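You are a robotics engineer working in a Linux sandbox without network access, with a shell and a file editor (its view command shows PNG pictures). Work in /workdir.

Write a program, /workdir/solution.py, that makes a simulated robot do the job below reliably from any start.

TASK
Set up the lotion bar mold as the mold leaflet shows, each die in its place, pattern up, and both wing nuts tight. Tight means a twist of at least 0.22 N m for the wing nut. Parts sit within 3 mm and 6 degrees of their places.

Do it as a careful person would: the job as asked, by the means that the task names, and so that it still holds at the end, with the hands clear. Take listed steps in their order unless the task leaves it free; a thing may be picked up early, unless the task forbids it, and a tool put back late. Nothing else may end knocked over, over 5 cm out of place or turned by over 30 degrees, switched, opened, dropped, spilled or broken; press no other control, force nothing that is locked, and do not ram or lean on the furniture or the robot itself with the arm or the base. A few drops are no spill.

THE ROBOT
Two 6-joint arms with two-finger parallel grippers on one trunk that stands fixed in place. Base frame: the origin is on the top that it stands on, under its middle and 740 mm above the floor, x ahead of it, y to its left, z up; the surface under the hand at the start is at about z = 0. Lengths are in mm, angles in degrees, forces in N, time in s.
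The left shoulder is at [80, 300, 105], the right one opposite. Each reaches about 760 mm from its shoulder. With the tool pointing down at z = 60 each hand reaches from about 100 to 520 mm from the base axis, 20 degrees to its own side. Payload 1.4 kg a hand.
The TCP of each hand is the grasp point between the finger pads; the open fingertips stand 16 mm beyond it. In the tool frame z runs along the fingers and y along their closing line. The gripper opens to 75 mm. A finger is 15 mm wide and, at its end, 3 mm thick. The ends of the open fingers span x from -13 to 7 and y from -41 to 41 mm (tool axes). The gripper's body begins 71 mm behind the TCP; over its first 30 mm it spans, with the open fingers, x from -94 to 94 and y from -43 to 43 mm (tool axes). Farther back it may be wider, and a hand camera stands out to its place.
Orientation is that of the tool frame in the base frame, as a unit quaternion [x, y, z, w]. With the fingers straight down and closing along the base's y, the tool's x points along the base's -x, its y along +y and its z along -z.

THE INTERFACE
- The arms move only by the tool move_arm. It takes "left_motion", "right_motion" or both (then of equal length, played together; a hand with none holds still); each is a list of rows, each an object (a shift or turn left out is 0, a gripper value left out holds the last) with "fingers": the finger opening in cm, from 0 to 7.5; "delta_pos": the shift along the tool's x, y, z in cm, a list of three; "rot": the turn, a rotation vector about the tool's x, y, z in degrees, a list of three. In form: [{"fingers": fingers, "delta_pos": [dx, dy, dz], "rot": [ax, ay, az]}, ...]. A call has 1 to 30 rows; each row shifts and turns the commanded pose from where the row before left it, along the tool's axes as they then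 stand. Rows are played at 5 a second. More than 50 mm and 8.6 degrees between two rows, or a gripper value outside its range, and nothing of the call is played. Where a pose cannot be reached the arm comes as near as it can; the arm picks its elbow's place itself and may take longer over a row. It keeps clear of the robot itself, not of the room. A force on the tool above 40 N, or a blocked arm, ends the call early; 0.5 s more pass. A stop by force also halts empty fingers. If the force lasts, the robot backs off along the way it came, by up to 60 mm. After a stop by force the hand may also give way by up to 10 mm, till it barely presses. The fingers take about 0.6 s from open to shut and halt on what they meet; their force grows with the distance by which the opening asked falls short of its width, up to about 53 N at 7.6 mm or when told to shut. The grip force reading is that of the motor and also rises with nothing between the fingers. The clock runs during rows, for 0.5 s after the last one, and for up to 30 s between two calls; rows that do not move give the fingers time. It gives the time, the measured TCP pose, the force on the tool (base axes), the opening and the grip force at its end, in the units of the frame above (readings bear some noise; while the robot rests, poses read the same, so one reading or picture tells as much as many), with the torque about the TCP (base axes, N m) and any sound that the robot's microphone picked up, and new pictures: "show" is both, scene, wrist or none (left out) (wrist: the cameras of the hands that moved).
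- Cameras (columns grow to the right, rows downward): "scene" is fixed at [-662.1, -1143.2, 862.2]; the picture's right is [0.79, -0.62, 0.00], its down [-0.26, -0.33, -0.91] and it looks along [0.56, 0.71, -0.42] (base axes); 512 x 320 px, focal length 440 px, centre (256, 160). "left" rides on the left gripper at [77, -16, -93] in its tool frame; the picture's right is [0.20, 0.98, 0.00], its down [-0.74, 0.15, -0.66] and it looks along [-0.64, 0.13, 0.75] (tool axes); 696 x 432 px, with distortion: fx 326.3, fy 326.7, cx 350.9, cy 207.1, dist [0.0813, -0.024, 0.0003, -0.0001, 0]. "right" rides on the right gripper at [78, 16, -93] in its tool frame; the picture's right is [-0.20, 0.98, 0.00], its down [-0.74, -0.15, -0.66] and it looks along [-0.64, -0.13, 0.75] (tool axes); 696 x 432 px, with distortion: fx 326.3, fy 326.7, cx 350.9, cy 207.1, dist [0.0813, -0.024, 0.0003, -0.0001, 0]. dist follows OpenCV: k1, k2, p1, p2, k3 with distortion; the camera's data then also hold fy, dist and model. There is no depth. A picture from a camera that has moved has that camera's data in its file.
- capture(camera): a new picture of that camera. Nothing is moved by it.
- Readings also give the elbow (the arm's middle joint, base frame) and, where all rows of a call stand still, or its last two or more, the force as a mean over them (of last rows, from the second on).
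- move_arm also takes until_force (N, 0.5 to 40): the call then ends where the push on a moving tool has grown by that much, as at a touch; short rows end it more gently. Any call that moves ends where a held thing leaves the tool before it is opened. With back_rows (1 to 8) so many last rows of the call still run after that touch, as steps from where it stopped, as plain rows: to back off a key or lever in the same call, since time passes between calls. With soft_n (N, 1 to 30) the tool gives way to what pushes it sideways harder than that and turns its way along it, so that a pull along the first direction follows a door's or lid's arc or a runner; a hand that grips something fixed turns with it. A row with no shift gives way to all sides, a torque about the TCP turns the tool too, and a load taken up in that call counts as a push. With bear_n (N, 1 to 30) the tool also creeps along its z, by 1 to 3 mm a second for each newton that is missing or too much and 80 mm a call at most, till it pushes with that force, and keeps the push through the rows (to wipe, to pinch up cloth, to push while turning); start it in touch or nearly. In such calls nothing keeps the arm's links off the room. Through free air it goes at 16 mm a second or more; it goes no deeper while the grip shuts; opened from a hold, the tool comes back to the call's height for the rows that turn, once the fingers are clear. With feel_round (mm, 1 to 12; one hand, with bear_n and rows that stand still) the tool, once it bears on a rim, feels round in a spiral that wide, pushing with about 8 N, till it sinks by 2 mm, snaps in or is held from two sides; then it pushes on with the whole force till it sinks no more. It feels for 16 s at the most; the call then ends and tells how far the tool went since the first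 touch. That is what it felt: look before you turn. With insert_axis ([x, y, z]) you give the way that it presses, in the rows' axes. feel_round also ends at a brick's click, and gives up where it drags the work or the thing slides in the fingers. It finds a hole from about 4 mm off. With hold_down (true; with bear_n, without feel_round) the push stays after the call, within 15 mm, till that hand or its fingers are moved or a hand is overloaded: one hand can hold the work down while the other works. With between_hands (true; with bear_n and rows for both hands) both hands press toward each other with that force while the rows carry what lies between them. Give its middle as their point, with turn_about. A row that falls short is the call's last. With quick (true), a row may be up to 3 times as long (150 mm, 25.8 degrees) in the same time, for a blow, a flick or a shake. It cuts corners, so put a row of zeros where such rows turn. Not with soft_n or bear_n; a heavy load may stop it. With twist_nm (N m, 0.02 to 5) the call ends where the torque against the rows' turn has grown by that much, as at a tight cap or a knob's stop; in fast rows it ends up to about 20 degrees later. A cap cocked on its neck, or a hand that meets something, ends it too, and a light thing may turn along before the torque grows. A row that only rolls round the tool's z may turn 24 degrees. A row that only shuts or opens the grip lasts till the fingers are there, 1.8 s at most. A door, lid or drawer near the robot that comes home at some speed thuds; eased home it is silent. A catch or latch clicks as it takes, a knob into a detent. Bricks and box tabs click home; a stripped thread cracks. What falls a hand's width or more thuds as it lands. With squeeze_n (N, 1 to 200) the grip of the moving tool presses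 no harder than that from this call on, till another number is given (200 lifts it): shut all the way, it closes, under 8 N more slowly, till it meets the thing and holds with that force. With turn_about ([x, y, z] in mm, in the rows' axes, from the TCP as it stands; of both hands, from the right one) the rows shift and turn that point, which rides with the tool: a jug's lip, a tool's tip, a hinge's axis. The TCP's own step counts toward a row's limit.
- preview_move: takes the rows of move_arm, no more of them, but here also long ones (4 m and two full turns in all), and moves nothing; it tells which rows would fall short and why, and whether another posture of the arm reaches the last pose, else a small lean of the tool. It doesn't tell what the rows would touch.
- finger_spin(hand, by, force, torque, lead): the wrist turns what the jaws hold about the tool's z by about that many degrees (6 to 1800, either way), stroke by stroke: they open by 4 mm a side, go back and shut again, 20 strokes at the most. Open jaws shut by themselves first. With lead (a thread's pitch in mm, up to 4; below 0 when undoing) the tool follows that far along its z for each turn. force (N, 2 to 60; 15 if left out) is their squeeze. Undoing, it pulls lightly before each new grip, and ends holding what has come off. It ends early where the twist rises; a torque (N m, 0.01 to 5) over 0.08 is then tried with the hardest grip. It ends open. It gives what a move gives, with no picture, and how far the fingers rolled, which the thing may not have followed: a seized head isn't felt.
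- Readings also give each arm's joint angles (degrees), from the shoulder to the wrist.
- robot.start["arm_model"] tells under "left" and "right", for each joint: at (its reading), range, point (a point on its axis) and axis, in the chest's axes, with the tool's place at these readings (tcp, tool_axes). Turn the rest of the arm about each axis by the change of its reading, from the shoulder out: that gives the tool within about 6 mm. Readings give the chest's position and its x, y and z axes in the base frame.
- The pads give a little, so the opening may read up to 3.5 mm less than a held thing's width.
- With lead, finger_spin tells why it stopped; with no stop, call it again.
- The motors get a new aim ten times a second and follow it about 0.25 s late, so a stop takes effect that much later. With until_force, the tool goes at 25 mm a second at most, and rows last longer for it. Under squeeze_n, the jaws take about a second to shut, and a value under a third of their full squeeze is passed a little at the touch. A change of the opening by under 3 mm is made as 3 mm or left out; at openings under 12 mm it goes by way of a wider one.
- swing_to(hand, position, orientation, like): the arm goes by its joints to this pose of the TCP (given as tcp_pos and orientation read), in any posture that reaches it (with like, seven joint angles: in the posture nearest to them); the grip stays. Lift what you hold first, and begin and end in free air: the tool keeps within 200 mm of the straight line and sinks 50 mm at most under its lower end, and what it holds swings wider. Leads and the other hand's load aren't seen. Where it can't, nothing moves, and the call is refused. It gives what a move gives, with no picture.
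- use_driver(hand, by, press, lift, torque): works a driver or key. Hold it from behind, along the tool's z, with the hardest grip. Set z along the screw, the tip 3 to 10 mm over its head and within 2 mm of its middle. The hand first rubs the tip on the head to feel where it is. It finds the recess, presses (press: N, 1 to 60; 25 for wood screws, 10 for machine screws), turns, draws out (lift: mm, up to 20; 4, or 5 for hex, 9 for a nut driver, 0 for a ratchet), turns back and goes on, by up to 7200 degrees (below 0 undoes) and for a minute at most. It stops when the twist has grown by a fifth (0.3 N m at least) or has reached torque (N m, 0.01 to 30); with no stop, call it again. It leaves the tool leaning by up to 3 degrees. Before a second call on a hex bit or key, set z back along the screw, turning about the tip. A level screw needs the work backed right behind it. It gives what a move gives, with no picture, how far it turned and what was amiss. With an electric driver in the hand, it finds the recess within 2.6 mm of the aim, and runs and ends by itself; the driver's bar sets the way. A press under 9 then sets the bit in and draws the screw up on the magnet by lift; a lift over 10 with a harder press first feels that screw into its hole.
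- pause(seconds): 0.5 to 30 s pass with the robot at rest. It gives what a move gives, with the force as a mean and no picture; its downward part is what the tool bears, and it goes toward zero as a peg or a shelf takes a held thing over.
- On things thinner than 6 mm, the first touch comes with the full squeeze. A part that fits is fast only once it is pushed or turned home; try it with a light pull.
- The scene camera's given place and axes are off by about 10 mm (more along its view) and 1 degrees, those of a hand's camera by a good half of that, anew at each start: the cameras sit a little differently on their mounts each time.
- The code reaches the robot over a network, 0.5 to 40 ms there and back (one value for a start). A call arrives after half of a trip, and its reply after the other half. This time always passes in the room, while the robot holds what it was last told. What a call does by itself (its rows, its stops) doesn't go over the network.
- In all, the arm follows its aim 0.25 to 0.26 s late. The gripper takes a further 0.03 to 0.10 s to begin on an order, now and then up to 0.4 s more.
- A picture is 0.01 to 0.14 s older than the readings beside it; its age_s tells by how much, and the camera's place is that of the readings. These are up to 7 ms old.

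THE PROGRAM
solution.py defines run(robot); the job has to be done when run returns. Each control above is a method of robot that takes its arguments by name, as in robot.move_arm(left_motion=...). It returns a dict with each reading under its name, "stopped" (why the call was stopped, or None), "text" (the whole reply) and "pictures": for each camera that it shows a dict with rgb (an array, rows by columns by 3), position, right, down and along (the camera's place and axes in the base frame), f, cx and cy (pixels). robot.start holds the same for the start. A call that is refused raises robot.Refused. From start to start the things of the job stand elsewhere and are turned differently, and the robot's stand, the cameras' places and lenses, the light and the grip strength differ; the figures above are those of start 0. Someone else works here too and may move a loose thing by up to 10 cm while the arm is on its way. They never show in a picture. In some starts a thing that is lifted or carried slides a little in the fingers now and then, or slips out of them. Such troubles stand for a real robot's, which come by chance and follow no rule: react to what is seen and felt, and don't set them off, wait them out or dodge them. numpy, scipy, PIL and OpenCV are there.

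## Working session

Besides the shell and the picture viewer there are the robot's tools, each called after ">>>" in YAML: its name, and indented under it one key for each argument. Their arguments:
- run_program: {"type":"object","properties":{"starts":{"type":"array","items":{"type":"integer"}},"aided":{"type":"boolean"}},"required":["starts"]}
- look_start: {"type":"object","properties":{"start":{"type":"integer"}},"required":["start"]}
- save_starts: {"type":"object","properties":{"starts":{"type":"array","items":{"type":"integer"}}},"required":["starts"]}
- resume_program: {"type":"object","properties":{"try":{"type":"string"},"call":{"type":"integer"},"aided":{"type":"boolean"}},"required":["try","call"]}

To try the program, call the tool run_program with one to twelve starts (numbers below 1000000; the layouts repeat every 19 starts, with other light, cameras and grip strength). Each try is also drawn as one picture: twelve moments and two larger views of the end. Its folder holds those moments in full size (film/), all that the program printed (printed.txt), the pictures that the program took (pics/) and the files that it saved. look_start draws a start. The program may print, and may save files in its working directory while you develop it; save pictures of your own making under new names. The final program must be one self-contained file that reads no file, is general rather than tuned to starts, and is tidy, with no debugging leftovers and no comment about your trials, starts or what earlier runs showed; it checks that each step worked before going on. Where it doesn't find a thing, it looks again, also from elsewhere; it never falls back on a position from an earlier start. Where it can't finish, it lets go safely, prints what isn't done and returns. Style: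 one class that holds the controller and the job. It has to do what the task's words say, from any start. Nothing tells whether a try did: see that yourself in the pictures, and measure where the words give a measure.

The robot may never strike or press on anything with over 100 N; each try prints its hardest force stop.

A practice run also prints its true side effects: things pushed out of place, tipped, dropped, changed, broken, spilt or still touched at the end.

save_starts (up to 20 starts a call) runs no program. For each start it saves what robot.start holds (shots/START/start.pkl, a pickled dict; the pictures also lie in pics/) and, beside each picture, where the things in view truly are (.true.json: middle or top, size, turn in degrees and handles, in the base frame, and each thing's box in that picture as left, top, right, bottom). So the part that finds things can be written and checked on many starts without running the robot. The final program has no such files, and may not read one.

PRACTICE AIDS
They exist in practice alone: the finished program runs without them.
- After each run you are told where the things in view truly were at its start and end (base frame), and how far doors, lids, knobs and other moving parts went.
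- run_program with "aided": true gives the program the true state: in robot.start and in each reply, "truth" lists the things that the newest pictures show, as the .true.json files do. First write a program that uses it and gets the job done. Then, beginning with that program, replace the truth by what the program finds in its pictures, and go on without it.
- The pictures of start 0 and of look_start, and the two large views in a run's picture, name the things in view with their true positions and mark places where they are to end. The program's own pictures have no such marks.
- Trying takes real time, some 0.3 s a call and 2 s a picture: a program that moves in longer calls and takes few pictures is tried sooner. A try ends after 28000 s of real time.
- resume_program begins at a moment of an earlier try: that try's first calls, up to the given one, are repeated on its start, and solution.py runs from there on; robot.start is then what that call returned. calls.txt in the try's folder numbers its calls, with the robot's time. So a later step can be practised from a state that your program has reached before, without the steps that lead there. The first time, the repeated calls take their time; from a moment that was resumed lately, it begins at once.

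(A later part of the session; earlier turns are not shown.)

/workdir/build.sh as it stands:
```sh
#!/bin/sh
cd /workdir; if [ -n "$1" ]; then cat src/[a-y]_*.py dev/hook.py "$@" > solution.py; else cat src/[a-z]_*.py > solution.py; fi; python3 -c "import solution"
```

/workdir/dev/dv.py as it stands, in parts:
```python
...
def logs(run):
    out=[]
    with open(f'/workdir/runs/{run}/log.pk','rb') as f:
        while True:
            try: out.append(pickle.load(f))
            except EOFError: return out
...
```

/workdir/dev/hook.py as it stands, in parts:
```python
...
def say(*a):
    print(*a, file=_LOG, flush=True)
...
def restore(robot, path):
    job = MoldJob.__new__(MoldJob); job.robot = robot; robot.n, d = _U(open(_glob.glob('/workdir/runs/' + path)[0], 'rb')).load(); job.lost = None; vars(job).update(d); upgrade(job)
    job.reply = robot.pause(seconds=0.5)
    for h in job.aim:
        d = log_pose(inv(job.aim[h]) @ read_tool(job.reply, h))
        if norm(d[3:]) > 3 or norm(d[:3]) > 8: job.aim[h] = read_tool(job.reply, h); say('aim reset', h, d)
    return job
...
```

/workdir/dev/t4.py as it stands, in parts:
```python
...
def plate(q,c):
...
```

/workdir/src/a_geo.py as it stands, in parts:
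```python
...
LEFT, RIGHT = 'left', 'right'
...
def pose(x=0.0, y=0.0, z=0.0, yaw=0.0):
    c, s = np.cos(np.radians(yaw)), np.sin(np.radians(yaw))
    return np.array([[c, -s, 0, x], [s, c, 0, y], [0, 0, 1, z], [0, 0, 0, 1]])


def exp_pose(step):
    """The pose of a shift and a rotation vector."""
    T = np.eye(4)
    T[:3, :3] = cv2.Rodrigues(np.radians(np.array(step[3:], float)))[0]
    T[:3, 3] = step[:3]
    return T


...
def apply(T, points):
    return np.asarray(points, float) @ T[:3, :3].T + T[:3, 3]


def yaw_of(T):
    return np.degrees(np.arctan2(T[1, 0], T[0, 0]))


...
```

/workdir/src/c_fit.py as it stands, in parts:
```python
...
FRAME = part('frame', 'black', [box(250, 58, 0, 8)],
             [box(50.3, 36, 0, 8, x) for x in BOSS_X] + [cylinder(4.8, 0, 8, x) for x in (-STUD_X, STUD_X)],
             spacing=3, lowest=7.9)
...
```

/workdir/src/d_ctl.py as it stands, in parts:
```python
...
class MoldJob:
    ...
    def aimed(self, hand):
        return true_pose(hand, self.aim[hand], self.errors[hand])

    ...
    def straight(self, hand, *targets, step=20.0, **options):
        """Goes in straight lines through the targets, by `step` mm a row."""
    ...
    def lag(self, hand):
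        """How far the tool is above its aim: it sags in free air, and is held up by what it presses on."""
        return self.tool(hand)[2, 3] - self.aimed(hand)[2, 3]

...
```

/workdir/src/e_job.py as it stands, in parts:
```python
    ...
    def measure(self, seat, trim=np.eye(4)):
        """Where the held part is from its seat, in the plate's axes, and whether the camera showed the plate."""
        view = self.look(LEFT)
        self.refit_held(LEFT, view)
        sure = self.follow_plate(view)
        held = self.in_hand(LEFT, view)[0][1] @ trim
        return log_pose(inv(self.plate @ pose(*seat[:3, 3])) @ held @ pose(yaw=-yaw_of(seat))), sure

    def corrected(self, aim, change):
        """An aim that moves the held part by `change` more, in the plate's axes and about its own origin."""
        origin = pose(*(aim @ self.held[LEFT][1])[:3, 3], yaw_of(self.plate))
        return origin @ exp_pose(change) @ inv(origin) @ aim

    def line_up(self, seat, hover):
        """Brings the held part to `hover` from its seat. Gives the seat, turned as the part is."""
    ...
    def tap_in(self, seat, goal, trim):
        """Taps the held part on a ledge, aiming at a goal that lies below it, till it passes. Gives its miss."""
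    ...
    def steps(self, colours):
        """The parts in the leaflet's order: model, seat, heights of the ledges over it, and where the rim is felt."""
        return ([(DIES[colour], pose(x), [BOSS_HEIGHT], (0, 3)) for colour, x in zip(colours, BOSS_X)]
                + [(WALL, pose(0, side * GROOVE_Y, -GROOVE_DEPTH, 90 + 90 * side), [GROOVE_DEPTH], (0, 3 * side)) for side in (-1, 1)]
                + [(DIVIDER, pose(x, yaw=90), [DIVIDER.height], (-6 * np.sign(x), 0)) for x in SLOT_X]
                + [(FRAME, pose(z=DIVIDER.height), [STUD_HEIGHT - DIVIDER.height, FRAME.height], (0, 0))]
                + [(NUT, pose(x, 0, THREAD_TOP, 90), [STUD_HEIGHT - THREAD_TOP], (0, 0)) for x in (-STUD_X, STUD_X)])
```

>>> run_program:
  starts: [33,34,35,36,37,38,39,41,42,48]
  aided: true

```text
start 33: the program ran to its end; ended at 1346 s after 1058 calls; force stops 0; side effects: none; picture: runs/041_start33/film.png
truly, at the start (base frame, mm): mold plate middle [319.0, 139.0, 43.0], turned -145.0 degrees; honeycomb die middle [279.0, -142.0, 12.0], turned -91.0 degrees; flower die middle [278.0, -230.0, 12.0], turned -91.0 degrees; leaf die middle [280.0, -54.0, 12.0], turned -91.0 degrees; grooved side wall middle [230.0, 424.0, 28.0], turned -73.0 degrees; grooved side wall middle [297.0, 444.0, 28.0], turned -73.0 degrees; divider middle [439.0, -110.0, 25.0], turned -91.0 degrees; divider middle [439.0, -176.0, 25.0], turned -91.0 degrees; divider middle [438.0, -242.0, 25.0], turned -91.0 degrees; clamp frame middle [383.0, 469.0, 19.0], turned -73.0 degrees; wing nut middle [354.0, -92.0, 16.0], turned -91.0 degrees; wing nut middle [353.0, -192.0, 16.0], turned -91.0 degrees; mold die tray middle [359.0, -142.0, 7.0], turned -91.0 degrees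; mold wall tray middle [311.0, 448.0, 8.0], turned -73.0 degrees; mold leaflet middle [605.0, 450.0, 133.0], turned -89.0 degrees; stick leaflet middle [637.0, -70.0, 133.0], turned -90.0 degrees
truly, at the end (base frame, mm): mold plate middle [289.0, 158.0, 43.0], turned -131.0 degrees; honeycomb die middle [325.0, 201.0, 24.0], turned 49.0 degrees; flower die middle [288.0, 158.0, 24.0], turned 48.0 degrees; leaf die middle [252.0, 115.0, 24.0], turned 49.0 degrees; grooved side wall middle [271.0, 174.0, 34.0], turned -131.0 degrees; grooved side wall middle [306.0, 143.0, 34.0], turned 49.0 degrees; divider middle [270.0, 137.0, 37.0], turned 49.0 degrees; divider middle [307.0, 180.0, 37.0], turned 49.0 degrees; divider middle [343.0, 222.0, 37.0], turned 49.0 degrees; clamp frame middle [289.0, 158.0, 61.0], turned -131.0 degrees; wing nut middle [217.0, 75.0, 75.0], turned -96.0 degrees; wing nut middle [361.0, 241.0, 75.0], turned -99.0 degrees; mold wall tray middle [311.0, 448.0, 8.0], turned -73.0 degrees; mold die tray middle [359.0, -142.0, 7.0], turned -91.0 degrees; mold leaflet middle [605.0, 450.0, 133.0], turned -89.0 degrees; stick leaflet middle [637.0, -70.0, 133.0], turned -90.0 degrees
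The mold is set up and both wing nuts are tight.

start 34: the program ran to its end; ended at 1433 s after 1099 calls; force stops 0; side effects: none; picture: runs/041_start34/film.png
truly, at the start (base frame, mm): mold plate middle [321.0, 138.0, 43.0], turned -158.0 degrees; honeycomb die middle [261.0, -230.0, 12.0], turned -101.0 degrees; flower die middle [244.0, -316.0, 12.0], turned -101.0 degrees; leaf die middle [278.0, -143.0, 12.0], turned -101.0 degrees; grooved side wall middle [240.0, 458.0, 28.0], turned -94.0 degrees; grooved side wall middle [310.0, 453.0, 28.0], turned -94.0 degrees; divider middle [437.0, -163.0, 25.0], turned -101.0 degrees; divider middle [425.0, -228.0, 25.0], turned -101.0 degrees; divider middle [412.0, -293.0, 25.0], turned -101.0 degrees; divider middle [399.0, -358.0, 25.0], turned -101.0 degrees; clamp frame middle [400.0, 448.0, 19.0], turned -94.0 degrees; wing nut middle [345.0, -195.0, 16.0], turned -101.0 degrees; wing nut middle [325.0, -293.0, 16.0], turned -101.0 degrees; mold die tray middle [340.0, -245.0, 7.0], turned -101.0 degrees; mold leaflet middle [597.0, 361.0, 133.0], turned -91.0 degrees; mold wall tray middle [325.0, 452.0, 8.0], turned -94.0 degrees
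truly, at the end (base frame, mm): mold plate middle [297.0, 165.0, 43.0], turned -129.0 degrees; honeycomb die middle [333.0, 209.0, 24.0], turned 51.0 degrees; flower die middle [297.0, 166.0, 24.0], turned 51.0 degrees; leaf die middle [262.0, 121.0, 24.0], turned 51.0 degrees; grooved side wall middle [279.0, 180.0, 34.0], turned -129.0 degrees; grooved side wall middle [315.0, 150.0, 34.0], turned 51.0 degrees; divider middle [314.0, 187.0, 37.0], turned 51.0 degrees; divider middle [350.0, 231.0, 37.0], turned 51.0 degrees; clamp frame middle [298.0, 166.0, 61.0], turned -129.0 degrees; wing nut middle [229.0, 80.0, 75.0], turned 95.0 degrees; wing nut middle [366.0, 251.0, 75.0], turned -91.0 degrees; mold die tray middle [340.0, -245.0, 7.0], turned -101.0 degrees; mold wall tray middle [325.0, 452.0, 8.0], turned -94.0 degrees; mold leaflet middle [597.0, 361.0, 133.0], turned -91.0 degrees; stick leaflet middle [637.0, -120.0, 133.0], turned -90.0 degrees
The mold is set up and both wing nuts are tight.

start 35: the program ran to its end; ended at 1659 s after 1311 calls; force stops 0; side effects: none; picture: runs/041_start35/film.png
truly, at the start (base frame, mm): mold plate middle [295.0, 107.0, 43.0], turned 170.0 degrees; honeycomb die middle [283.0, -236.0, 12.0], turned -99.0 degrees; flower die middle [270.0, -323.0, 12.0], turned -99.0 degrees; grooved side wall middle [280.0, 420.0, 28.0], turned -91.0 degrees; grooved side wall middle [350.0, 420.0, 28.0], turned -91.0 degrees; divider middle [456.0, -162.0, 25.0], turned -99.0 degrees; divider middle [446.0, -227.0, 25.0], turned -99.0 degrees; divider middle [436.0, -292.0, 25.0], turned -99.0 degrees; divider middle [426.0, -358.0, 25.0], turned -99.0 degrees; clamp frame middle [440.0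, 419.0, 19.0], turned -91.0 degrees; wing nut middle [365.0, -198.0, 16.0], turned -99.0 degrees; wing nut middle [350.0, -297.0, 16.0], turned -99.0 degrees; mold die tray middle [362.0, -248.0, 7.0], turned -99.0 degrees; mold wall tray middle [365.0, 419.0, 8.0], turned -91.0 degrees; mold leaflet middle [623.0, 330.0, 133.0], turned -89.0 degrees; stick leaflet middle [637.0, -120.0, 133.0], turned -90.0 degrees
truly, at the end (base frame, mm): mold plate middle [322.0, 127.0, 43.0], turned -135.0 degrees; honeycomb die middle [362.0, 166.0, 24.0], turned 45.0 degrees; grooved side wall middle [305.0, 143.0, 34.0], turned -135.0 degrees; grooved side wall middle [338.0, 110.0, 34.0], turned 45.0 degrees; divider middle [301.0, 107.0, 37.0], turned 45.0 degrees; divider middle [341.0, 147.0, 37.0], turned 45.0 degrees; divider middle [381.0, 186.0, 37.0], turned 45.0 degrees; clamp frame middle [321.0, 128.0, 61.0], turned 45.0 degrees; wing nut middle [400.0, 205.0, 75.0], turned -119.0 degrees; mold die tray middle [362.0, -248.0, 7.0], turned -99.0 degrees; mold wall tray middle [365.0, 419.0, 8.0], turned -91.0 degrees; mold leaflet middle [623.0, 330.0, 133.0], turned -89.0 degrees; stick leaflet middle [637.0, -120.0, 133.0], turned -90.0 degrees
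The mold is set up and both wing nuts are tight.

start 36: the program ran to its end; ended at 1369 s after 1078 calls; force stops 0; side effects: none; picture: runs/041_start36/film.png
truly, at the start (base frame, mm): mold plate middle [358.0, 201.0, 43.0], turned -64.0 degrees; honeycomb die middle [243.0, -110.0, 12.0], turned -91.0 degrees; leaf die middle [244.0, -22.0, 12.0], turned -91.0 degrees; grooved side wall middle [219.0, 577.0, 28.0], turned -105.0 degrees; divider middle [403.0, -144.0, 25.0], turned -91.0 degrees; divider middle [403.0, -210.0, 25.0], turned -91.0 degrees; clamp frame middle [374.0, 535.0, 19.0], turned -105.0 degrees; mold die tray middle [323.0, -111.0, 7.0], turned -91.0 degrees; mold leaflet middle [615.0, 459.0, 133.0], turned -88.0 degrees; mold wall tray middle [301.0, 555.0, 8.0], turned -105.0 degrees; stick leaflet middle [637.0, -20.0, 133.0], turned -90.0 degrees; box leaflet middle [637.0, -620.0, 133.0], turned -90.0 degrees; stick refill tray middle [478.0, -105.0, -211.0], turned -90.0 degrees
truly, at the end (base frame, mm): mold plate middle [396.0, 226.0, 43.0], turned -108.0 degrees; honeycomb die middle [413.0, 279.0, 24.0], turned 71.0 degrees; grooved side wall middle [373.0, 233.0, 34.0], turned -109.0 degrees; divider middle [369.0, 146.0, 37.0], turned 72.0 degrees; divider middle [422.0, 305.0, 37.0], turned 71.0 degrees; clamp frame middle [396.0, 226.0, 61.0], turned -109.0 degrees; wing nut middle [430.0, 330.0, 75.0], turned -79.0 degrees; mold die tray middle [324.0, -111.0, 7.0], turned -91.0 degrees; mold wall tray middle [301.0, 555.0, 8.0], turned -105.0 degrees; mold leaflet middle [615.0, 459.0, 133.0], turned -88.0 degrees; stick leaflet middle [637.0, -20.0, 133.0], turned -90.0 degrees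; stick refill tray middle [478.0, -105.0, -211.0], turned -90.0 degrees
The mold is set up and both wing nuts are tight.

start 37: the program ran to its end; ended at 1324 s after 1053 calls; force stops 0; side effects: none; picture: runs/041_start37/film.png
truly, at the start (base frame, mm): mold plate middle [321.0, 110.0, 43.0], turned -157.0 degrees; honeycomb die middle [246.0, -164.0, 12.0], turned -93.0 degrees; flower die middle [242.0, -252.0, 12.0], turned -93.0 degrees; leaf die middle [250.0, -76.0, 12.0], turned -93.0 degrees; grooved side wall middle [257.0, 423.0, 28.0], turned -100.0 degrees; grooved side wall middle [326.0, 411.0, 28.0], turned -100.0 degrees; divider middle [410.0, -73.0, 25.0], turned -93.0 degrees; divider middle [407.0, -138.0, 25.0], turned -93.0 degrees; divider middle [404.0, -204.0, 25.0], turned -93.0 degrees; divider middle [401.0, -270.0, 25.0], turned -93.0 degrees; clamp frame middle [415.0, 395.0, 19.0], turned -100.0 degrees; wing nut middle [323.0, -117.0, 16.0], turned -93.0 degrees; wing nut middle [318.0, -217.0, 16.0], turned -93.0 degrees; mold wall tray middle [341.0, 408.0, 8.0], turned -100.0 degrees; mold die tray middle [326.0, -168.0, 7.0], turned -93.0 degrees; mold leaflet middle [630.0, 339.0, 133.0], turned -89.0 degrees
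truly, at the end (base frame, mm): mold plate middle [317.0, 125.0, 43.0], turned -138.0 degrees; honeycomb die middle [358.0, 162.0, 24.0], turned 42.0 degrees; flower die middle [317.0, 125.0, 24.0], turned 42.0 degrees; leaf die middle [275.0, 88.0, 24.0], turned -138.0 degrees; grooved side wall middle [333.0, 107.0, 34.0], turned 42.0 degrees; grooved side wall middle [301.0, 143.0, 34.0], turned -138.0 degrees; divider middle [379.0, 181.0, 37.0], turned 42.0 degrees; clamp frame middle [317.0, 125.0, 61.0], turned -138.0 degrees; wing nut middle [235.0, 52.0, 75.0], turned -102.0 degrees; wing nut middle [399.0, 198.0, 75.0], turned -127.0 degrees; mold wall tray middle [341.0, 408.0, 8.0], turned -100.0 degrees; mold die tray middle [326.0, -168.0, 7.0], turned -93.0 degrees; mold leaflet middle [630.0, 339.0, 133.0], turned -89.0 degrees; stick leaflet middle [637.0, -120.0, 133.0], turned -90.0 degrees
The mold is set up and both wing nuts are tight.

start 38: the program ran to its end; ended at 1383 s after 1091 calls; force stops 0; side effects: none; picture: runs/041_start38/film.png
truly, at the start (base frame, mm): mold plate middle [310.0, 244.0, 43.0], turned -21.0 degrees; honeycomb die middle [242.0, -175.0, 12.0], turned -74.0 degrees; flower die middle [266.0, -259.0, 12.0], turned -74.0 degrees; leaf die middle [218.0, -90.0, 12.0], turned -74.0 degrees; grooved side wall middle [251.0, 583.0, 28.0], turned -112.0 degrees; grooved side wall middle [316.0, 557.0, 28.0], turned -112.0 degrees; divider middle [369.0, -36.0, 25.0], turned -74.0 degrees; divider middle [387.0, -99.0, 25.0], turned -74.0 degrees; divider middle [405.0, -163.0, 25.0], turned -74.0 degrees; divider middle [423.0, -226.0, 25.0], turned -74.0 degrees; clamp frame middle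 [400.0, 523.0, 19.0], turned -112.0 degrees; wing nut middle [300.0, -106.0, 16.0], turned -74.0 degrees; wing nut middle [327.0, -202.0, 16.0], turned -74.0 degrees; mold die tray middle [319.0, -153.0, 7.0], turned -74.0 degrees; mold wall tray middle [330.0, 552.0, 8.0], turned -112.0 degrees; mold leaflet middle [625.0, 495.0, 133.0], turned -90.0 degrees
truly, at the end (base frame, mm): mold plate middle [310.0, 202.0, 43.0], turned 61.0 degrees; honeycomb die middle [283.0, 154.0, 24.0], turned 61.0 degrees; flower die middle [310.0, 202.0, 24.0], turned -119.0 degrees; leaf die middle [338.0, 251.0, 24.0], turned 60.0 degrees; grooved side wall middle [290.0, 214.0, 34.0], turned -119.0 degrees; grooved side wall middle [331.0, 191.0, 34.0], turned 61.0 degrees; divider middle [270.0, 129.0, 37.0], turned 61.0 degrees; divider middle [297.0, 178.0, 37.0], turned 60.0 degrees; clamp frame middle [310.0, 203.0, 61.0], turned -119.0 degrees; wing nut middle [257.0, 106.0, 75.0], turned 78.0 degrees; mold die tray middle [319.0, -153.0, 7.0], turned -74.0 degrees; mold wall tray middle [330.0, 552.0, 8.0], turned -112.0 degrees; mold leaflet middle [625.0, 495.0, 133.0], turned -90.0 degrees; stick leaflet middle [637.0, -20.0, 133.0], turned -90.0 degrees
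The mold is set up and both wing nuts are tight.

start 39: the program ran to its end; ended at 1357 s after 1039 calls; force stops 0; side effects: none; picture: runs/041_start39/film.png
truly, at the start (base frame, mm): mold plate middle [293.0, 201.0, 43.0], turned 55.0 degrees; honeycomb die middle [230.0, -126.0, 12.0], turned -85.0 degrees; flower die middle [238.0, -213.0, 12.0], turned -85.0 degrees; leaf die middle [222.0, -38.0, 12.0], turned -85.0 degrees; grooved side wall middle [290.0, 531.0, 28.0], turned -86.0 degrees; grooved side wall middle [360.0, 536.0, 28.0], turned -86.0 degrees; divider middle [380.0, -13.0, 25.0], turned -85.0 degrees; divider middle [386.0, -78.0, 25.0], turned -85.0 degrees; divider middle [392.0, -144.0, 25.0], turned -85.0 degrees; divider middle [398.0, -210.0, 25.0], turned -85.0 degrees; clamp frame middle [450.0, 543.0, 19.0], turned -86.0 degrees; wing nut middle [300.0, -69.0, 16.0], turned -85.0 degrees; wing nut middle [309.0, -169.0, 16.0], turned -85.0 degrees; mold die tray middle [309.0, -118.0, 7.0], turned -85.0 degrees; mold leaflet middle [637.0, 430.0, 133.0], turned -90.0 degrees; mold wall tray middle [375.0, 537.0, 8.0], turned -86.0 degrees
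truly, at the end (base frame, mm): mold plate middle [293.0, 196.0, 43.0], turned 52.0 degrees; honeycomb die middle [258.0, 153.0, 24.0], turned 51.0 degrees; flower die middle [293.0, 197.0, 24.0], turned 51.0 degrees; leaf die middle [327.0, 240.0, 24.0], turned 52.0 degrees; grooved side wall middle [311.0, 182.0, 34.0], turned 52.0 degrees; grooved side wall middle [274.0, 211.0, 34.0], turned -128.0 degrees; divider middle [310.0, 218.0, 37.0], turned 52.0 degrees; divider middle [276.0, 175.0, 37.0], turned 52.0 degrees; divider middle [345.0, 262.0, 37.0], turned 51.0 degrees; divider middle [241.0, 130.0, 37.0], turned 52.0 degrees; clamp frame middle [292.0, 197.0, 61.0], turned -129.0 degrees; wing nut middle [361.0, 283.0, 75.0], turned -88.0 degrees; wing nut middle [224.0, 110.0, 75.0], turned 88.0 degrees; mold die tray middle [309.0, -118.0, 7.0], turned -85.0 degrees; mold wall tray middle [375.0, 537.0, 8.0], turned -86.0 degrees; mold leaflet middle [637.0, 430.0, 133.0], turned -90.0 degrees
The mold is set up and both wing nuts are tight.

start 41: the program ran to its end; ended at 1334 s after 1086 calls; force stops 0; side effects: none; picture: runs/041_start41/film.png
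truly, at the start (base frame, mm): mold plate middle [334.0, 129.0, 43.0], turned 22.0 degrees; honeycomb die middle [219.0, -239.0, 12.0], turned -89.0 degrees; flower die middle [221.0, -327.0, 12.0], turned -89.0 degrees; leaf die middle [217.0, -151.0, 12.0], turned -89.0 degrees; grooved side wall middle [260.0, 481.0, 28.0], turned -108.0 degrees; grooved side wall middle [326.0, 459.0, 28.0], turned -108.0 degrees; divider middle [377.0, -137.0, 25.0], turned -89.0 degrees; divider middle [378.0, -203.0, 25.0], turned -89.0 degrees; divider middle [380.0, -269.0, 25.0], turned -89.0 degrees; divider middle [381.0, -335.0, 25.0], turned -89.0 degrees; clamp frame middle [411.0, 431.0, 19.0], turned -108.0 degrees; wing nut middle [293.0, -187.0, 16.0], turned -89.0 degrees; wing nut middle [295.0, -287.0, 16.0], turned -89.0 degrees; mold die tray middle [299.0, -237.0, 7.0], turned -89.0 degrees; mold wall tray middle [340.0, 454.0, 8.0], turned -108.0 degrees; mold leaflet middle [637.0, 330.0, 133.0], turned -90.0 degrees
truly, at the end (base frame, mm): mold plate middle [308.0, 154.0, 43.0], turned 53.0 degrees; honeycomb die middle [274.0, 110.0, 24.0], turned -127.0 degrees; flower die middle [308.0, 155.0, 24.0], turned 53.0 degrees; leaf die middle [341.0, 199.0, 24.0], turned 53.0 degrees; grooved side wall middle [327.0, 140.0, 34.0], turned 53.0 degrees; grooved side wall middle [289.0, 168.0, 34.0], turned -127.0 degrees; divider middle [258.0, 87.0, 37.0], turned 53.0 degrees; clamp frame middle [308.0, 155.0, 61.0], turned -127.0 degrees; wing nut middle [374.0, 242.0, 75.0], turned -87.0 degrees; wing nut middle [242.0, 66.0, 75.0], turned -100.0 degrees; mold die tray middle [299.0, -237.0, 7.0], turned -89.0 degrees; mold wall tray middle [340.0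, 455.0, 8.0], turned -108.0 degrees; mold leaflet middle [637.0, 330.0, 133.0], turned -90.0 degrees; stick leaflet middle [637.0, -120.0, 133.0], turned -90.0 degrees
The mold is set up and both wing nuts are tight.

start 42: the program ran to its end; ended at 1366 s after 1031 calls; force stops 0; side effects: none; picture: runs/041_start42/film.png
truly, at the start (base frame, mm): mold plate middle [338.0, 135.0, 43.0], turned -155.0 degrees; honeycomb die middle [270.0, -210.0, 12.0], turned -78.0 degrees; flower die middle [289.0, -296.0, 12.0], turned -78.0 degrees; leaf die middle [251.0, -124.0, 12.0], turned -78.0 degrees; grooved side wall middle [254.0, 434.0, 28.0], turned -68.0 degrees; grooved side wall middle [319.0, 460.0, 28.0], turned -68.0 degrees; divider middle [405.0, -79.0, 25.0], turned -78.0 degrees; divider middle [419.0, -143.0, 25.0], turned -78.0 degrees; divider middle [433.0, -208.0, 25.0], turned -78.0 degrees; divider middle [447.0, -272.0, 25.0], turned -78.0 degrees; clamp frame middle [403.0, 494.0, 19.0], turned -68.0 degrees; wing nut middle [354.0, -243.0, 16.0], turned -78.0 degrees; mold die tray middle [348.0, -193.0, 7.0], turned -78.0 degrees; mold wall tray middle [333.0, 466.0, 8.0], turned -68.0 degrees; mold leaflet middle [637.0, 330.0, 133.0], turned -90.0 degrees; stick leaflet middle [637.0, -120.0, 133.0], turned -90.0 degrees
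truly, at the end (base frame, mm): mold plate middle [305.0, 172.0, 43.0], turned -134.0 degrees; honeycomb die middle [343.0, 212.0, 24.0], turned 46.0 degrees; flower die middle [305.0, 172.0, 24.0], turned -133.0 degrees; leaf die middle [266.0, 131.0, 24.0], turned 47.0 degrees; grooved side wall middle [288.0, 189.0, 34.0], turned -134.0 degrees; grooved side wall middle [322.0, 156.0, 34.0], turned 46.0 degrees; divider middle [363.0, 233.0, 37.0], turned 46.0 degrees; clamp frame middle [305.0, 173.0, 61.0], turned -133.0 degrees; wing nut middle [229.0, 92.0, 75.0], turned -95.0 degrees; wing nut middle [381.0, 252.0, 75.0], turned -104.0 degrees; mold die tray middle [348.0, -193.0, 7.0], turned -78.0 degrees; mold wall tray middle [333.0, 466.0, 8.0], turned -68.0 degrees; mold leaflet middle [637.0, 330.0, 133.0], turned -90.0 degrees; stick leaflet middle [637.0, -120.0, 133.0], turned -90.0 degrees
The mold is set up and both wing nuts are tight.

start 48: the program ran to its end; ended at 1350 s after 1076 calls; force stops 0; side effects: none; picture: runs/041_start48/film.png
truly, at the start (base frame, mm): mold plate middle [377.0, 133.0, 43.0], turned 34.0 degrees; honeycomb die middle [237.0, -183.0, 12.0], turned -94.0 degrees; flower die middle [232.0, -270.0, 12.0], turned -94.0 degrees; leaf die middle [243.0, -95.0, 12.0], turned -94.0 degrees; grooved side wall middle [220.0, 506.0, 28.0], turned -91.0 degrees; grooved side wall middle [290.0, 504.0, 28.0], turned -91.0 degrees; divider middle [403.0, -94.0, 25.0], turned -94.0 degrees; divider middle [399.0, -159.0, 25.0], turned -94.0 degrees; divider middle [395.0, -225.0, 25.0], turned -94.0 degrees; divider middle [391.0, -291.0, 25.0], turned -94.0 degrees; clamp frame middle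 [380.0, 502.0, 19.0], turned -91.0 degrees; wing nut middle [315.0, -137.0, 16.0], turned -94.0 degrees; wing nut middle [309.0, -237.0, 16.0], turned -94.0 degrees; mold die tray middle [317.0, -188.0, 7.0], turned -94.0 degrees; mold leaflet middle [637.0, 380.0, 133.0], turned -90.0 degrees; mold wall tray middle [305.0, 504.0, 8.0], turned -91.0 degrees
truly, at the end (base frame, mm): mold plate middle [355.0, 194.0, 43.0], turned 62.0 degrees; honeycomb die middle [329.0, 145.0, 24.0], turned -119.0 degrees; flower die middle [355.0, 195.0, 24.0], turned -118.0 degrees; leaf die middle [382.0, 244.0, 24.0], turned 62.0 degrees; grooved side wall middle [376.0, 183.0, 34.0], turned 61.0 degrees; grooved side wall middle [335.0, 206.0, 34.0], turned -118.0 degrees; divider middle [369.0, 220.0, 37.0], turned 62.0 degrees; divider middle [396.0, 269.0, 37.0], turned 61.0 degrees; divider middle [342.0, 170.0, 37.0], turned 62.0 degrees; divider middle [315.0, 121.0, 37.0], turned 62.0 degrees; clamp frame middle [355.0, 194.0, 61.0], turned -118.0 degrees; wing nut middle [408.0, 291.0, 75.0], turned -81.0 degrees; wing nut middle [303.0, 98.0, 75.0], turned -89.0 degrees; mold die tray middle [317.0, -187.0, 7.0], turned -94.0 degrees; mold wall tray middle [305.0, 504.0, 8.0], turned -91.0 degrees; mold leaflet middle [637.0, 380.0, 133.0], turned -90.0 degrees
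The mold is set up and both wing nuts are tight.
```

```bash
cd /workdir/dev; grep "TROUBLE\|LEANING\|STRAY\|HALT.*force\|HALT.*reach\|HALT.*left the" ../runs/041_*/dev.txt | cut -c9-200; grep -h ORDER ../runs/0*/dev.txt | sort | uniq -c; cat > q7.py <<'E'
from rp import *
import collections,re
for run in sys.argv[1:]:
    snd=[];fm=0
    for d in logs(run):
        for k in d:
            if 'sound' in k or 'heard' in k: snd.append((d['n'],d[k]))
        if 'left_contact_force' in d: fm=max(fm,norm(d['left_contact_force']),norm(d['right_contact_force']))
    t=open(f'/workdir/runs/{run}/dev.txt').read()
    tw=[]
    for part in t.split('TIGHTEN')[1:]:
        ls=[l.split() for l in part.split('\n') if l.startswith('  turned 1.5')]
        tw.append((len(ls),float(ls[0][3]),float(ls[-1][3])))
    print(run,'Fmax',round(fm),'taps',t.count('  tap '),tw,snd)
E
python3 q7.py $(ls ../runs | grep ^041)
```

```text
041_start34/dev.txt:HALT 179 right stopped in row 3 (right hand): the held thing left the tool; the commanded pose is now the measured one []
041_start34/dev.txt:TROUBLE 179 the pink die has slipped out of the right hand
041_start35/dev.txt:HALT 660 left stopped in row 3 (left hand): the held thing left the tool; the commanded pose is now the measured one []
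041_start35/dev.txt:TROUBLE 660 the frame has slipped out of the left hand
041_start35/dev.txt:TROUBLE 741 the frame does not go into its place
041_start35/dev.txt:TROUBLE 855 the frame cannot be picked up
041_start38/dev.txt:HALT 308 left stopped in row 3 (left hand): the held thing left the tool; the commanded pose is now the measured one []
041_start38/dev.txt:TROUBLE 308 the wall has slipped out of the left hand
041_start38/dev.txt:HALT 1074 left None [('left hand out of reach, approached as far as the arm can', 'row 3 (row 3: joint 6 at its end (1 is at the shoulder); short by 3.0 mm and 3.0 degrees)
041_start39/dev.txt:HALT 1020 left None [('left hand out of reach, approached as far as the arm can', "row 1 (row 1: the arm can't take that pose from this posture; short by 0.0 mm and 4.0 deg
041_start39/dev.txt:HALT 1037 left None [('left hand out of reach, approached as far as the arm can', "row 1 (row 1: the arm can't take that pose from this posture; short by 0.0 mm and 5.0 deg
041_start42/dev.txt:HALT 611 left stopped in row 3 (left hand): the held thing left the tool; the commanded pose is now the measured one []
041_start42/dev.txt:TROUBLE 611 the frame has slipped out of the left hand
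041_start48/dev.txt:HALT 161 right stopped in row 8 (right hand): the held thing left the tool; the commanded pose is now the measured one []
041_start48/dev.txt:TROUBLE 161 the pink die has slipped out of the right hand
041_start48/dev.txt:STRAY 172 right [ 304.84 -208.54   22.05] [-0.01 -1.   -0.  ] [([325.0, -210.0, 22.0], -63.0, 90, [5.0, 40.0])]
     33 ORDER ('yellow', 'pink', 'green')
041_start33 Fmax 18 taps 16 [(14, 0.17, 0.64), (10, 0.35, 0.82), (8, 0.15, 0.83)] []
041_start34 Fmax 19 taps 15 [(12, 0.26, 0.57), (14, 0.22, 0.62), (10, 0.15, 0.85)] []
041_start35 Fmax 25 taps 33 [(21, 0.28, 0.88), (10, 0.25, 0.81), (6, 0.13, 0.82)] []
041_start36 Fmax 24 taps 17 [(10, 0.16, 0.68), (11, 0.27, 0.67), (7, 0.2, 0.86)] []
041_start37 Fmax 18 taps 13 [(16, 0.13, 0.66), (12, 0.17, 0.86), (5, 0.29, 0.81)] []
041_start38 Fmax 30 taps 13 [(12, 0.1, 0.6), (15, 0.16, 0.74), (7, 0.06, 0.87)] []
041_start39 Fmax 19 taps 15 [(11, 0.27, 0.78), (18, 0.23, 0.7), (8, 0.25, 0.94)] []
041_start41 Fmax 18 taps 13 [(11, 0.33, 0.67), (17, 0.19, 0.7), (10, 0.19, 0.77)] []
041_start42 Fmax 18 taps 14 [(15, 0.19, 0.67), (10, 0.25, 0.65), (8, 0.38, 0.89)] []
041_start48 Fmax 16 taps 15 [(15, 0.26, 0.63), (18, 0.19, 0.82), (8, 0.24, 0.89)] [(161, 'thud')]
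```

View /workdir/runs/041_start38/film.png

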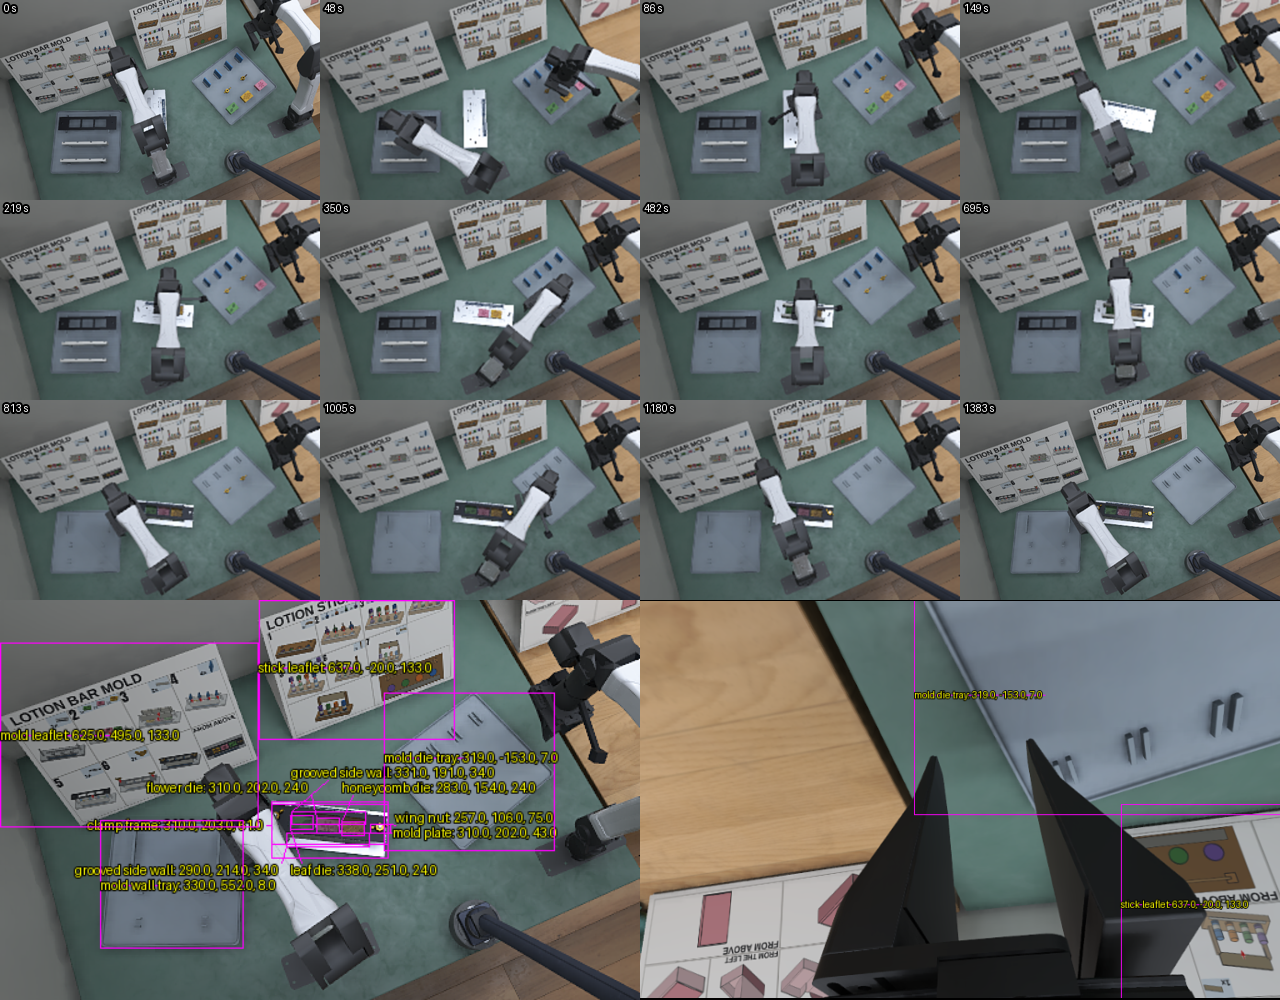

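```bash
cd /workdir/dev; sed -n '/===== frame/,/===== wing/p' ../runs/041_start35/dev.txt | grep -v "^   plate\|^   held  " | cut -c1-170 | head -90
```

```text
===== frame
   spot frame 0.96 0.76 [440.62 421.5   14.82] [440.57 421.49  14.85] 89.2
   spot frame 0.93 0.91 [441.25 423.76  14.83] [441.25 423.76  14.83] 89.4
at part n 655 pos [441.56 423.23  31.79] lag [-0.32 -0.52  0.21 -0.05 -0.08 -0.07] F [-2.8  0.   1. ] M [-0.03  0.01 -0.02] gap 75.1 0.2 
gripped n 656 pos [441.76 423.54  31.8 ] lag [-0.51 -0.21  0.2  -0.05 -0.2  -0.07] F [ 2.  -0.4  3.1] M [ 0.06  0.09 -0.04] gap 61.5 54.9 
   held fresh 0.99 1.0 [ 0.29 -0.13  0.02  0.02  0.22 -0.01] 61.5
CHECKPOINT 659 got9 t 789.3
HALT 660 left stopped in row 3 (left hand): the held thing left the tool; the commanded pose is now the measured one []
TROUBLE 660 the frame has slipped out of the left hand
   spot frame 0.74 0.9 [447.24 427.44  11.69] [446.72 427.31  12.59] 88.9
   spot frame 0.91 0.9 [444.53 424.28  14.75] [444.52 424.28  14.76] 89.8
at part n 673 pos [444.57 423.73  30.38] lag [-0.05 -0.55  1.62 -0.05  0.26  0.08] F [ 1.7  0.7 -0.5] M [-0.04  0.03  0.02] gap 74.8 0.0 
gripped n 674 pos [444.65 424.63  30.99] lag [-0.13  0.35  1.01 -0.05  0.03 -0.04] F [-1.8  0.1 -0.3] M [-0.04  0.04  0.02] gap 61.5 55.4 
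   held fresh 0.99 1.0 [-0.59 -0.14 -1.64  0.05  0.05  0.13] 61.5
CHECKPOINT 677 got9 t 810.0
  miss [ 2.13  2.73 47.65 -0.04  0.07 -0.17] True
  miss [ 0.06  0.08 31.1   0.07  0.08 -0.05] True
  tap [0 0] [-0.75 -0.25  0.35  0.13  0.08 -0.07] 0.6 -1.5
  tap [0 0] [-0.74 -0.39  4.6   0.24  0.04 -0.1 ] 4.8 10.5
  tap [0 0] [-0.96  0.    4.61  0.   -0.   -0.04] 4.6 9.8
  tap [0.6 0. ] [-0.99 -0.63  3.5  -0.37  0.53 -0.09] 4.8 6.3
  tap [-0.51  0.47] [ 0.12 -0.13  3.16 -0.08  0.68  0.14] 4.7 7.3
  tap [ 0.07 -0.78] [ 0.97  0.32  3.15  0.08 -0.85  0.29] 5.0 4.5
  tap [0.54 0.7 ] [-0.97 -0.6   3.31 -0.17  0.61 -0.08] 4.7 4.8
  tap [-0.96 -0.17] [ 0.93  0.88  4.73  0.01 -0.07 -0.11] 4.9 8.5
  tap [ 0.9  -0.57] [-0.46 -0.6   4.57  0.12  0.   -0.09] 4.6 7.8
  tap [-0.3   1.12] [-0.98 -0.51  3.27  0.08  0.6  -0.09] 4.6 5.6
  tap [-0.58 -1.11] [ 0.77  0.86  4.69  0.11 -0.09 -0.01] 4.9 10.3
  tap [1.26 0.46] [-0.99 -0.59  3.41 -0.27  0.56 -0.07] 4.8 5.9
  tap [-1.33  0.55] [ 0.13 -0.48  3.28  0.07  0.57 -0.1 ] 4.5 6.9
  tap [ 0.65 -1.39] [ 0.91  0.32  2.75  0.03 -1.07  0.32] 5.1 5.6
  tap [0.49 1.55] [-0.81 -0.55  3.39  0.02  0.58 -0.07] 4.7 4.9
  tap [-1.49 -0.86] [ 0.96  0.52  4.71  0.22 -0.06  0.  ] 4.9 9.1
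  tap [ 1.77 -0.39] [-0.96 -0.47  3.7   0.08  0.38 -0.08] 4.6 6.8
  tap [-1.1   1.56] [-0.86 -0.59  3.47 -0.14  0.52 -0.07] 4.7 6.6
  tap [-0.26 -1.98] [ 0.72  0.3   1.68 -0.12 -0.74  0.3 ] 3.4 -0.9
TROUBLE 741 the frame does not go into its place
   footprint 32 0.57912505
lowered 4.7 n 753 pos [179.84 -68.87  17.78] lag [-0.86 -1.27 -2.96 -0.22  0.09  0.08] F [ 0.4 -1.6  4.3] M [-0.22  0.03 -0.07] gap 61.5 55.0 
   spot frame 0.91 0.88 [184.04 -75.03   3.67] [184.91 -73.74   1.68] 98.3
   spot frame 0.96 0.69 [178.35 -66.84   4.06] [178.91 -68.22   1.22] 97.7
   spot frame 0.78 0.91 [177.9  -69.33   0.98] [178.05 -69.34   1.23] 97.5
at part n 797 pos [177.92 -69.34  31.82] lag [-0.13 -0.02  0.18 -0.14 -0.02  0.18] F [ 1.6 -1.6 -0.7] M [0.02 0.   0.02] gap 74.5 0.2 
gripped n 798 pos [178.1  -69.14  32.82] lag [ 0.08 -0.19 -0.82  0.07  0.22  0.07] F [ 0.  -0.4  0. ] M [ 0.03  0.03 -0.01] gap 0.0 41.7 
   spot frame 0.96 0.72 [178.5  -66.97   4.24] [179.13 -68.4    1.4 ] 97.8
   spot frame 0.86 0.7 [177.89 -61.3    5.76] [178.59 -62.94   2.26] 97.5
   spot frame 0.85 0.85 [175.4  -65.3    2.81] [176.17 -67.62   0.6 ] 97.8
   spot frame 0.97 0.73 [178.57 -66.67   3.92] [179.18 -68.01   1.34] 97.7
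   spot frame 0.96 0.72 [178.28 -67.01   4.11] [178.92 -68.49   1.21] 97.7
   spot frame 0.79 0.9 [177.63 -69.49   0.94] [177.77 -69.5    1.17] 97.5
at part n 846 pos [177.21 -68.66  31.42] lag [-0.44 -0.91  0.58 -0.05  0.21 -0.18] F [ 1.  -2.4 -0.5] M [ 0.    0.03 -0.04] gap 75.1 0.0 
gripped n 847 pos [177.51 -69.04  32.01] lag [-0.19 -0.48 -0.01 -0.14 -0.02 -0.18] F [-1.1  1.9 -0.8] M [0.02 0.01 0.01] gap 0.0 42.6 
   spot frame 0.98 0.72 [178.55 -66.9    3.41] [178.97 -67.88   1.49] 97.7
TROUBLE 855 the frame cannot be picked up
   spot frame 0.95 0.72 [178.05 -66.78   4.46] [178.77 -68.45   1.23] 97.6
   spot frame 0.92 0.89 [178.12 -69.05   1.54] [178.04 -69.04   1.67] 97.8
at part n 868 pos [177.91 -68.46  31.89] lag [ 0.05  0.59  0.11 -0.07  0.06 -0.21] F [ 1.3 -2.6 -0.4] M [0.01 0.02 0.  ] gap 75.1 0.0 
gripped n 869 pos [178.5  -68.66  32.91] lag [-0.51  0.31 -0.91 -0.28 -0.18 -0.21] F [-0.2  1.6 -0.8] M [-0.02 -0.02  0.01] gap 0.0 41.8 
   spot frame 0.96 0.71 [176.89 -67.32   3.89] [177.41 -68.62   1.32] 97.4
   spot frame 0.91 0.89 [176.5  -69.45   1.4 ] [176.54 -69.46   1.36] 97.6
at part n 883 pos [175.02 -67.53  17.43] lag [ 1.26  2.12 -0.43 -0.31  0.27  0.27] F [ 0.9  1.7 10. ] M [-0.31 -0.11  0.  ] gap 74.8 0.0 
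gripped n 884 pos [176.02 -69.94  17.17] lag [ 0.58 -0.41 -0.17  0.16  0.08  0.38] F [0.3 4.4 6. ] M [-0.31  0.02 -0.01] gap 61.5 55.5 
   held fresh 0.99 1.0 [-1.23  0.04 -0.58  0.05  0.41 -0.37] 61.5
CHECKPOINT 887 got9 t 1076.0
  miss [-0.51 -0.59 46.02 -0.02  0.2   0.18] True
  miss [-0.52  0.11 32.11  0.11  0.24  0.19] True
  tap [0 0] [ 0.28  0.02  0.28 -0.16 -0.25 -0.08] 0.9 -0.1
  tap [0 0] [-0.62 -0.47  1.57 -0.09 -0.03 -0.04] 1.7 -0.8
  home [-0.42 -0.58 -0.17 -0.06 -0.02 -0.06] [6.1, -2.5, 8.4] 2.2
  seated 0.77 0.89 [ 0.45  0.7  -0.13  0.49  0.14 -0.08]
CHECKPOINT 906 at10 t 1092.1
===== wing nut
```

```bash
cd /workdir/dev; cat > x5.py <<'E'
@guarded
def run(robot):
    job=restore(robot,'041_start35/ck_677_got9.pkl'); self=job
    model,seat,ledges,aside=job.steps(['yellow','pink','green'])[9]
    seat=job.line_up(seat,(0,0,ledges[0]+3)); free=job.lag(LEFT); trim=np.eye(4)
    job.tap_in(seat,np.array([0,0,ledges[0]-5,0,0,0.]),trim)
    rng=np.random.default_rng(1); goal=np.array([0,0,3,0,0,0.])
    def left(miss): return apply(exp_pose(miss),FRAME.corners*[1,1,0])[:,2].max()-3
    for trial in range(30):
        mode='BCD'[trial%3]
        miss=job.measure(seat)[0]
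        up=job.corrected(job.aimed(LEFT),np.array([0,0,20,0,0,0])-miss*[1,1,1,0,0,0]); job.straight(LEFT,up,step=5)
        job.straight(LEFT,job.corrected(up,[*rng.uniform(-1.2,1.2,2),0,0,0,rng.uniform(-.3,.3)]))
        aim=job.corrected(job.aimed(LEFT),goal-job.measure(seat)[0]); depth=(aim@job.held[LEFT][1])[2,3]
        res=[]
        for k in range(6):
            job.straight(LEFT,pose(z=9)@aim,aim,step=3)
            miss=job.measure(seat)[0]; res.append(round(left(miss),1))
            say('   t',mode,miss,job.reply['left_contact_force'])
            if left(miss)<3: break
            if mode=='C':
                job.straight(LEFT,*[job.corrected(aim,[r*np.cos(a),r*np.sin(a),0,0,0,0]) for a,r in zip(np.arange(10)*np.pi/4,[2,2.5,2.5,2.5,2.5,2.5,2.5,2.5,2,0])],step=3)
            if mode=='D':
                job.straight(LEFT,*[job.corrected(aim,[0,0,0,a,b,0]) for a,b in [(2.5,0),(-2.5,0),(0,1.5),(0,-1.5),(0,0)]],step=2.6)
            if mode!='B':
                miss=job.measure(seat)[0]; res.append('w%.1f'%left(miss))
                say('   w',mode,miss,job.reply['left_contact_force'])
                if left(miss)<3: break
            job.straight(LEFT,pose(z=9)@aim)
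            aim=job.corrected(aim,(goal-miss)*[.8,.8,0,.6,.6,.8]); aim[2,3]+=depth-(aim@job.held[LEFT][1])[2,3]
        say('TRIAL',mode,*res,job.plate[:2,3],round(yaw_of(job.plate),1))
E
cd .. && ./build.sh dev/x5.py
```

```text
(no output)
```

>>> resume_program:
  try: "041_start35"
  call: 677
  aided: true

```text
start 35: the program ran to its end; ended at 1137 s after 405 calls; force stops 0; side effects: mold cross2 is still touched; mold frame is still touched; picture: runs/042_start35/film.png
truly, at the start (base frame, mm): mold plate middle [295.0, 107.0, 43.0], turned 170.0 degrees; honeycomb die middle [283.0, -236.0, 12.0], turned -99.0 degrees; flower die middle [270.0, -323.0, 12.0], turned -99.0 degrees; grooved side wall middle [280.0, 420.0, 28.0], turned -91.0 degrees; grooved side wall middle [350.0, 420.0, 28.0], turned -91.0 degrees; divider middle [456.0, -162.0, 25.0], turned -99.0 degrees; divider middle [446.0, -227.0, 25.0], turned -99.0 degrees; divider middle [436.0, -292.0, 25.0], turned -99.0 degrees; divider middle [426.0, -358.0, 25.0], turned -99.0 degrees; clamp frame middle [440.0, 419.0, 19.0], turned -91.0 degrees; wing nut middle [365.0, -198.0, 16.0], turned -99.0 degrees; wing nut middle [350.0, -297.0, 16.0], turned -99.0 degrees; mold die tray middle [362.0, -248.0, 7.0], turned -99.0 degrees; mold wall tray middle [365.0, 419.0, 8.0], turned -91.0 degrees; mold leaflet middle [623.0, 330.0, 133.0], turned -89.0 degrees; stick leaflet middle [637.0, -120.0, 133.0], turned -90.0 degrees
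truly, at the end (base frame, mm): mold plate middle [322.0, 126.0, 43.0], turned -132.0 degrees; honeycomb die middle [360.0, 167.0, 24.0], turned 48.0 degrees; flower die middle [322.0, 125.0, 24.0], turned 48.0 degrees; leaf die middle [284.0, 84.0, 24.0], turned -132.0 degrees; grooved side wall middle [304.0, 141.0, 34.0], turned -132.0 degrees; grooved side wall middle [339.0, 109.0, 34.0], turned 48.0 degrees; divider middle [265.0, 63.0, 37.0], turned 49.0 degrees; divider middle [302.0, 105.0, 37.0], turned 48.0 degrees; divider middle [340.0, 147.0, 37.0], turned 48.0 degrees; divider middle [378.0, 189.0, 37.0], turned 48.0 degrees; clamp frame middle [322.0, 126.0, 64.0], turned -132.0 degrees; wing nut middle [365.0, -198.0, 16.0], turned -99.0 degrees; wing nut middle [350.0, -297.0, 16.0], turned -99.0 degrees; mold die tray middle [362.0, -248.0, 7.0], turned -99.0 degrees; mold wall tray middle [365.0, 419.0, 8.0], turned -91.0 degrees; mold leaflet middle [623.0, 330.0, 133.0], turned -89.0 degrees
```

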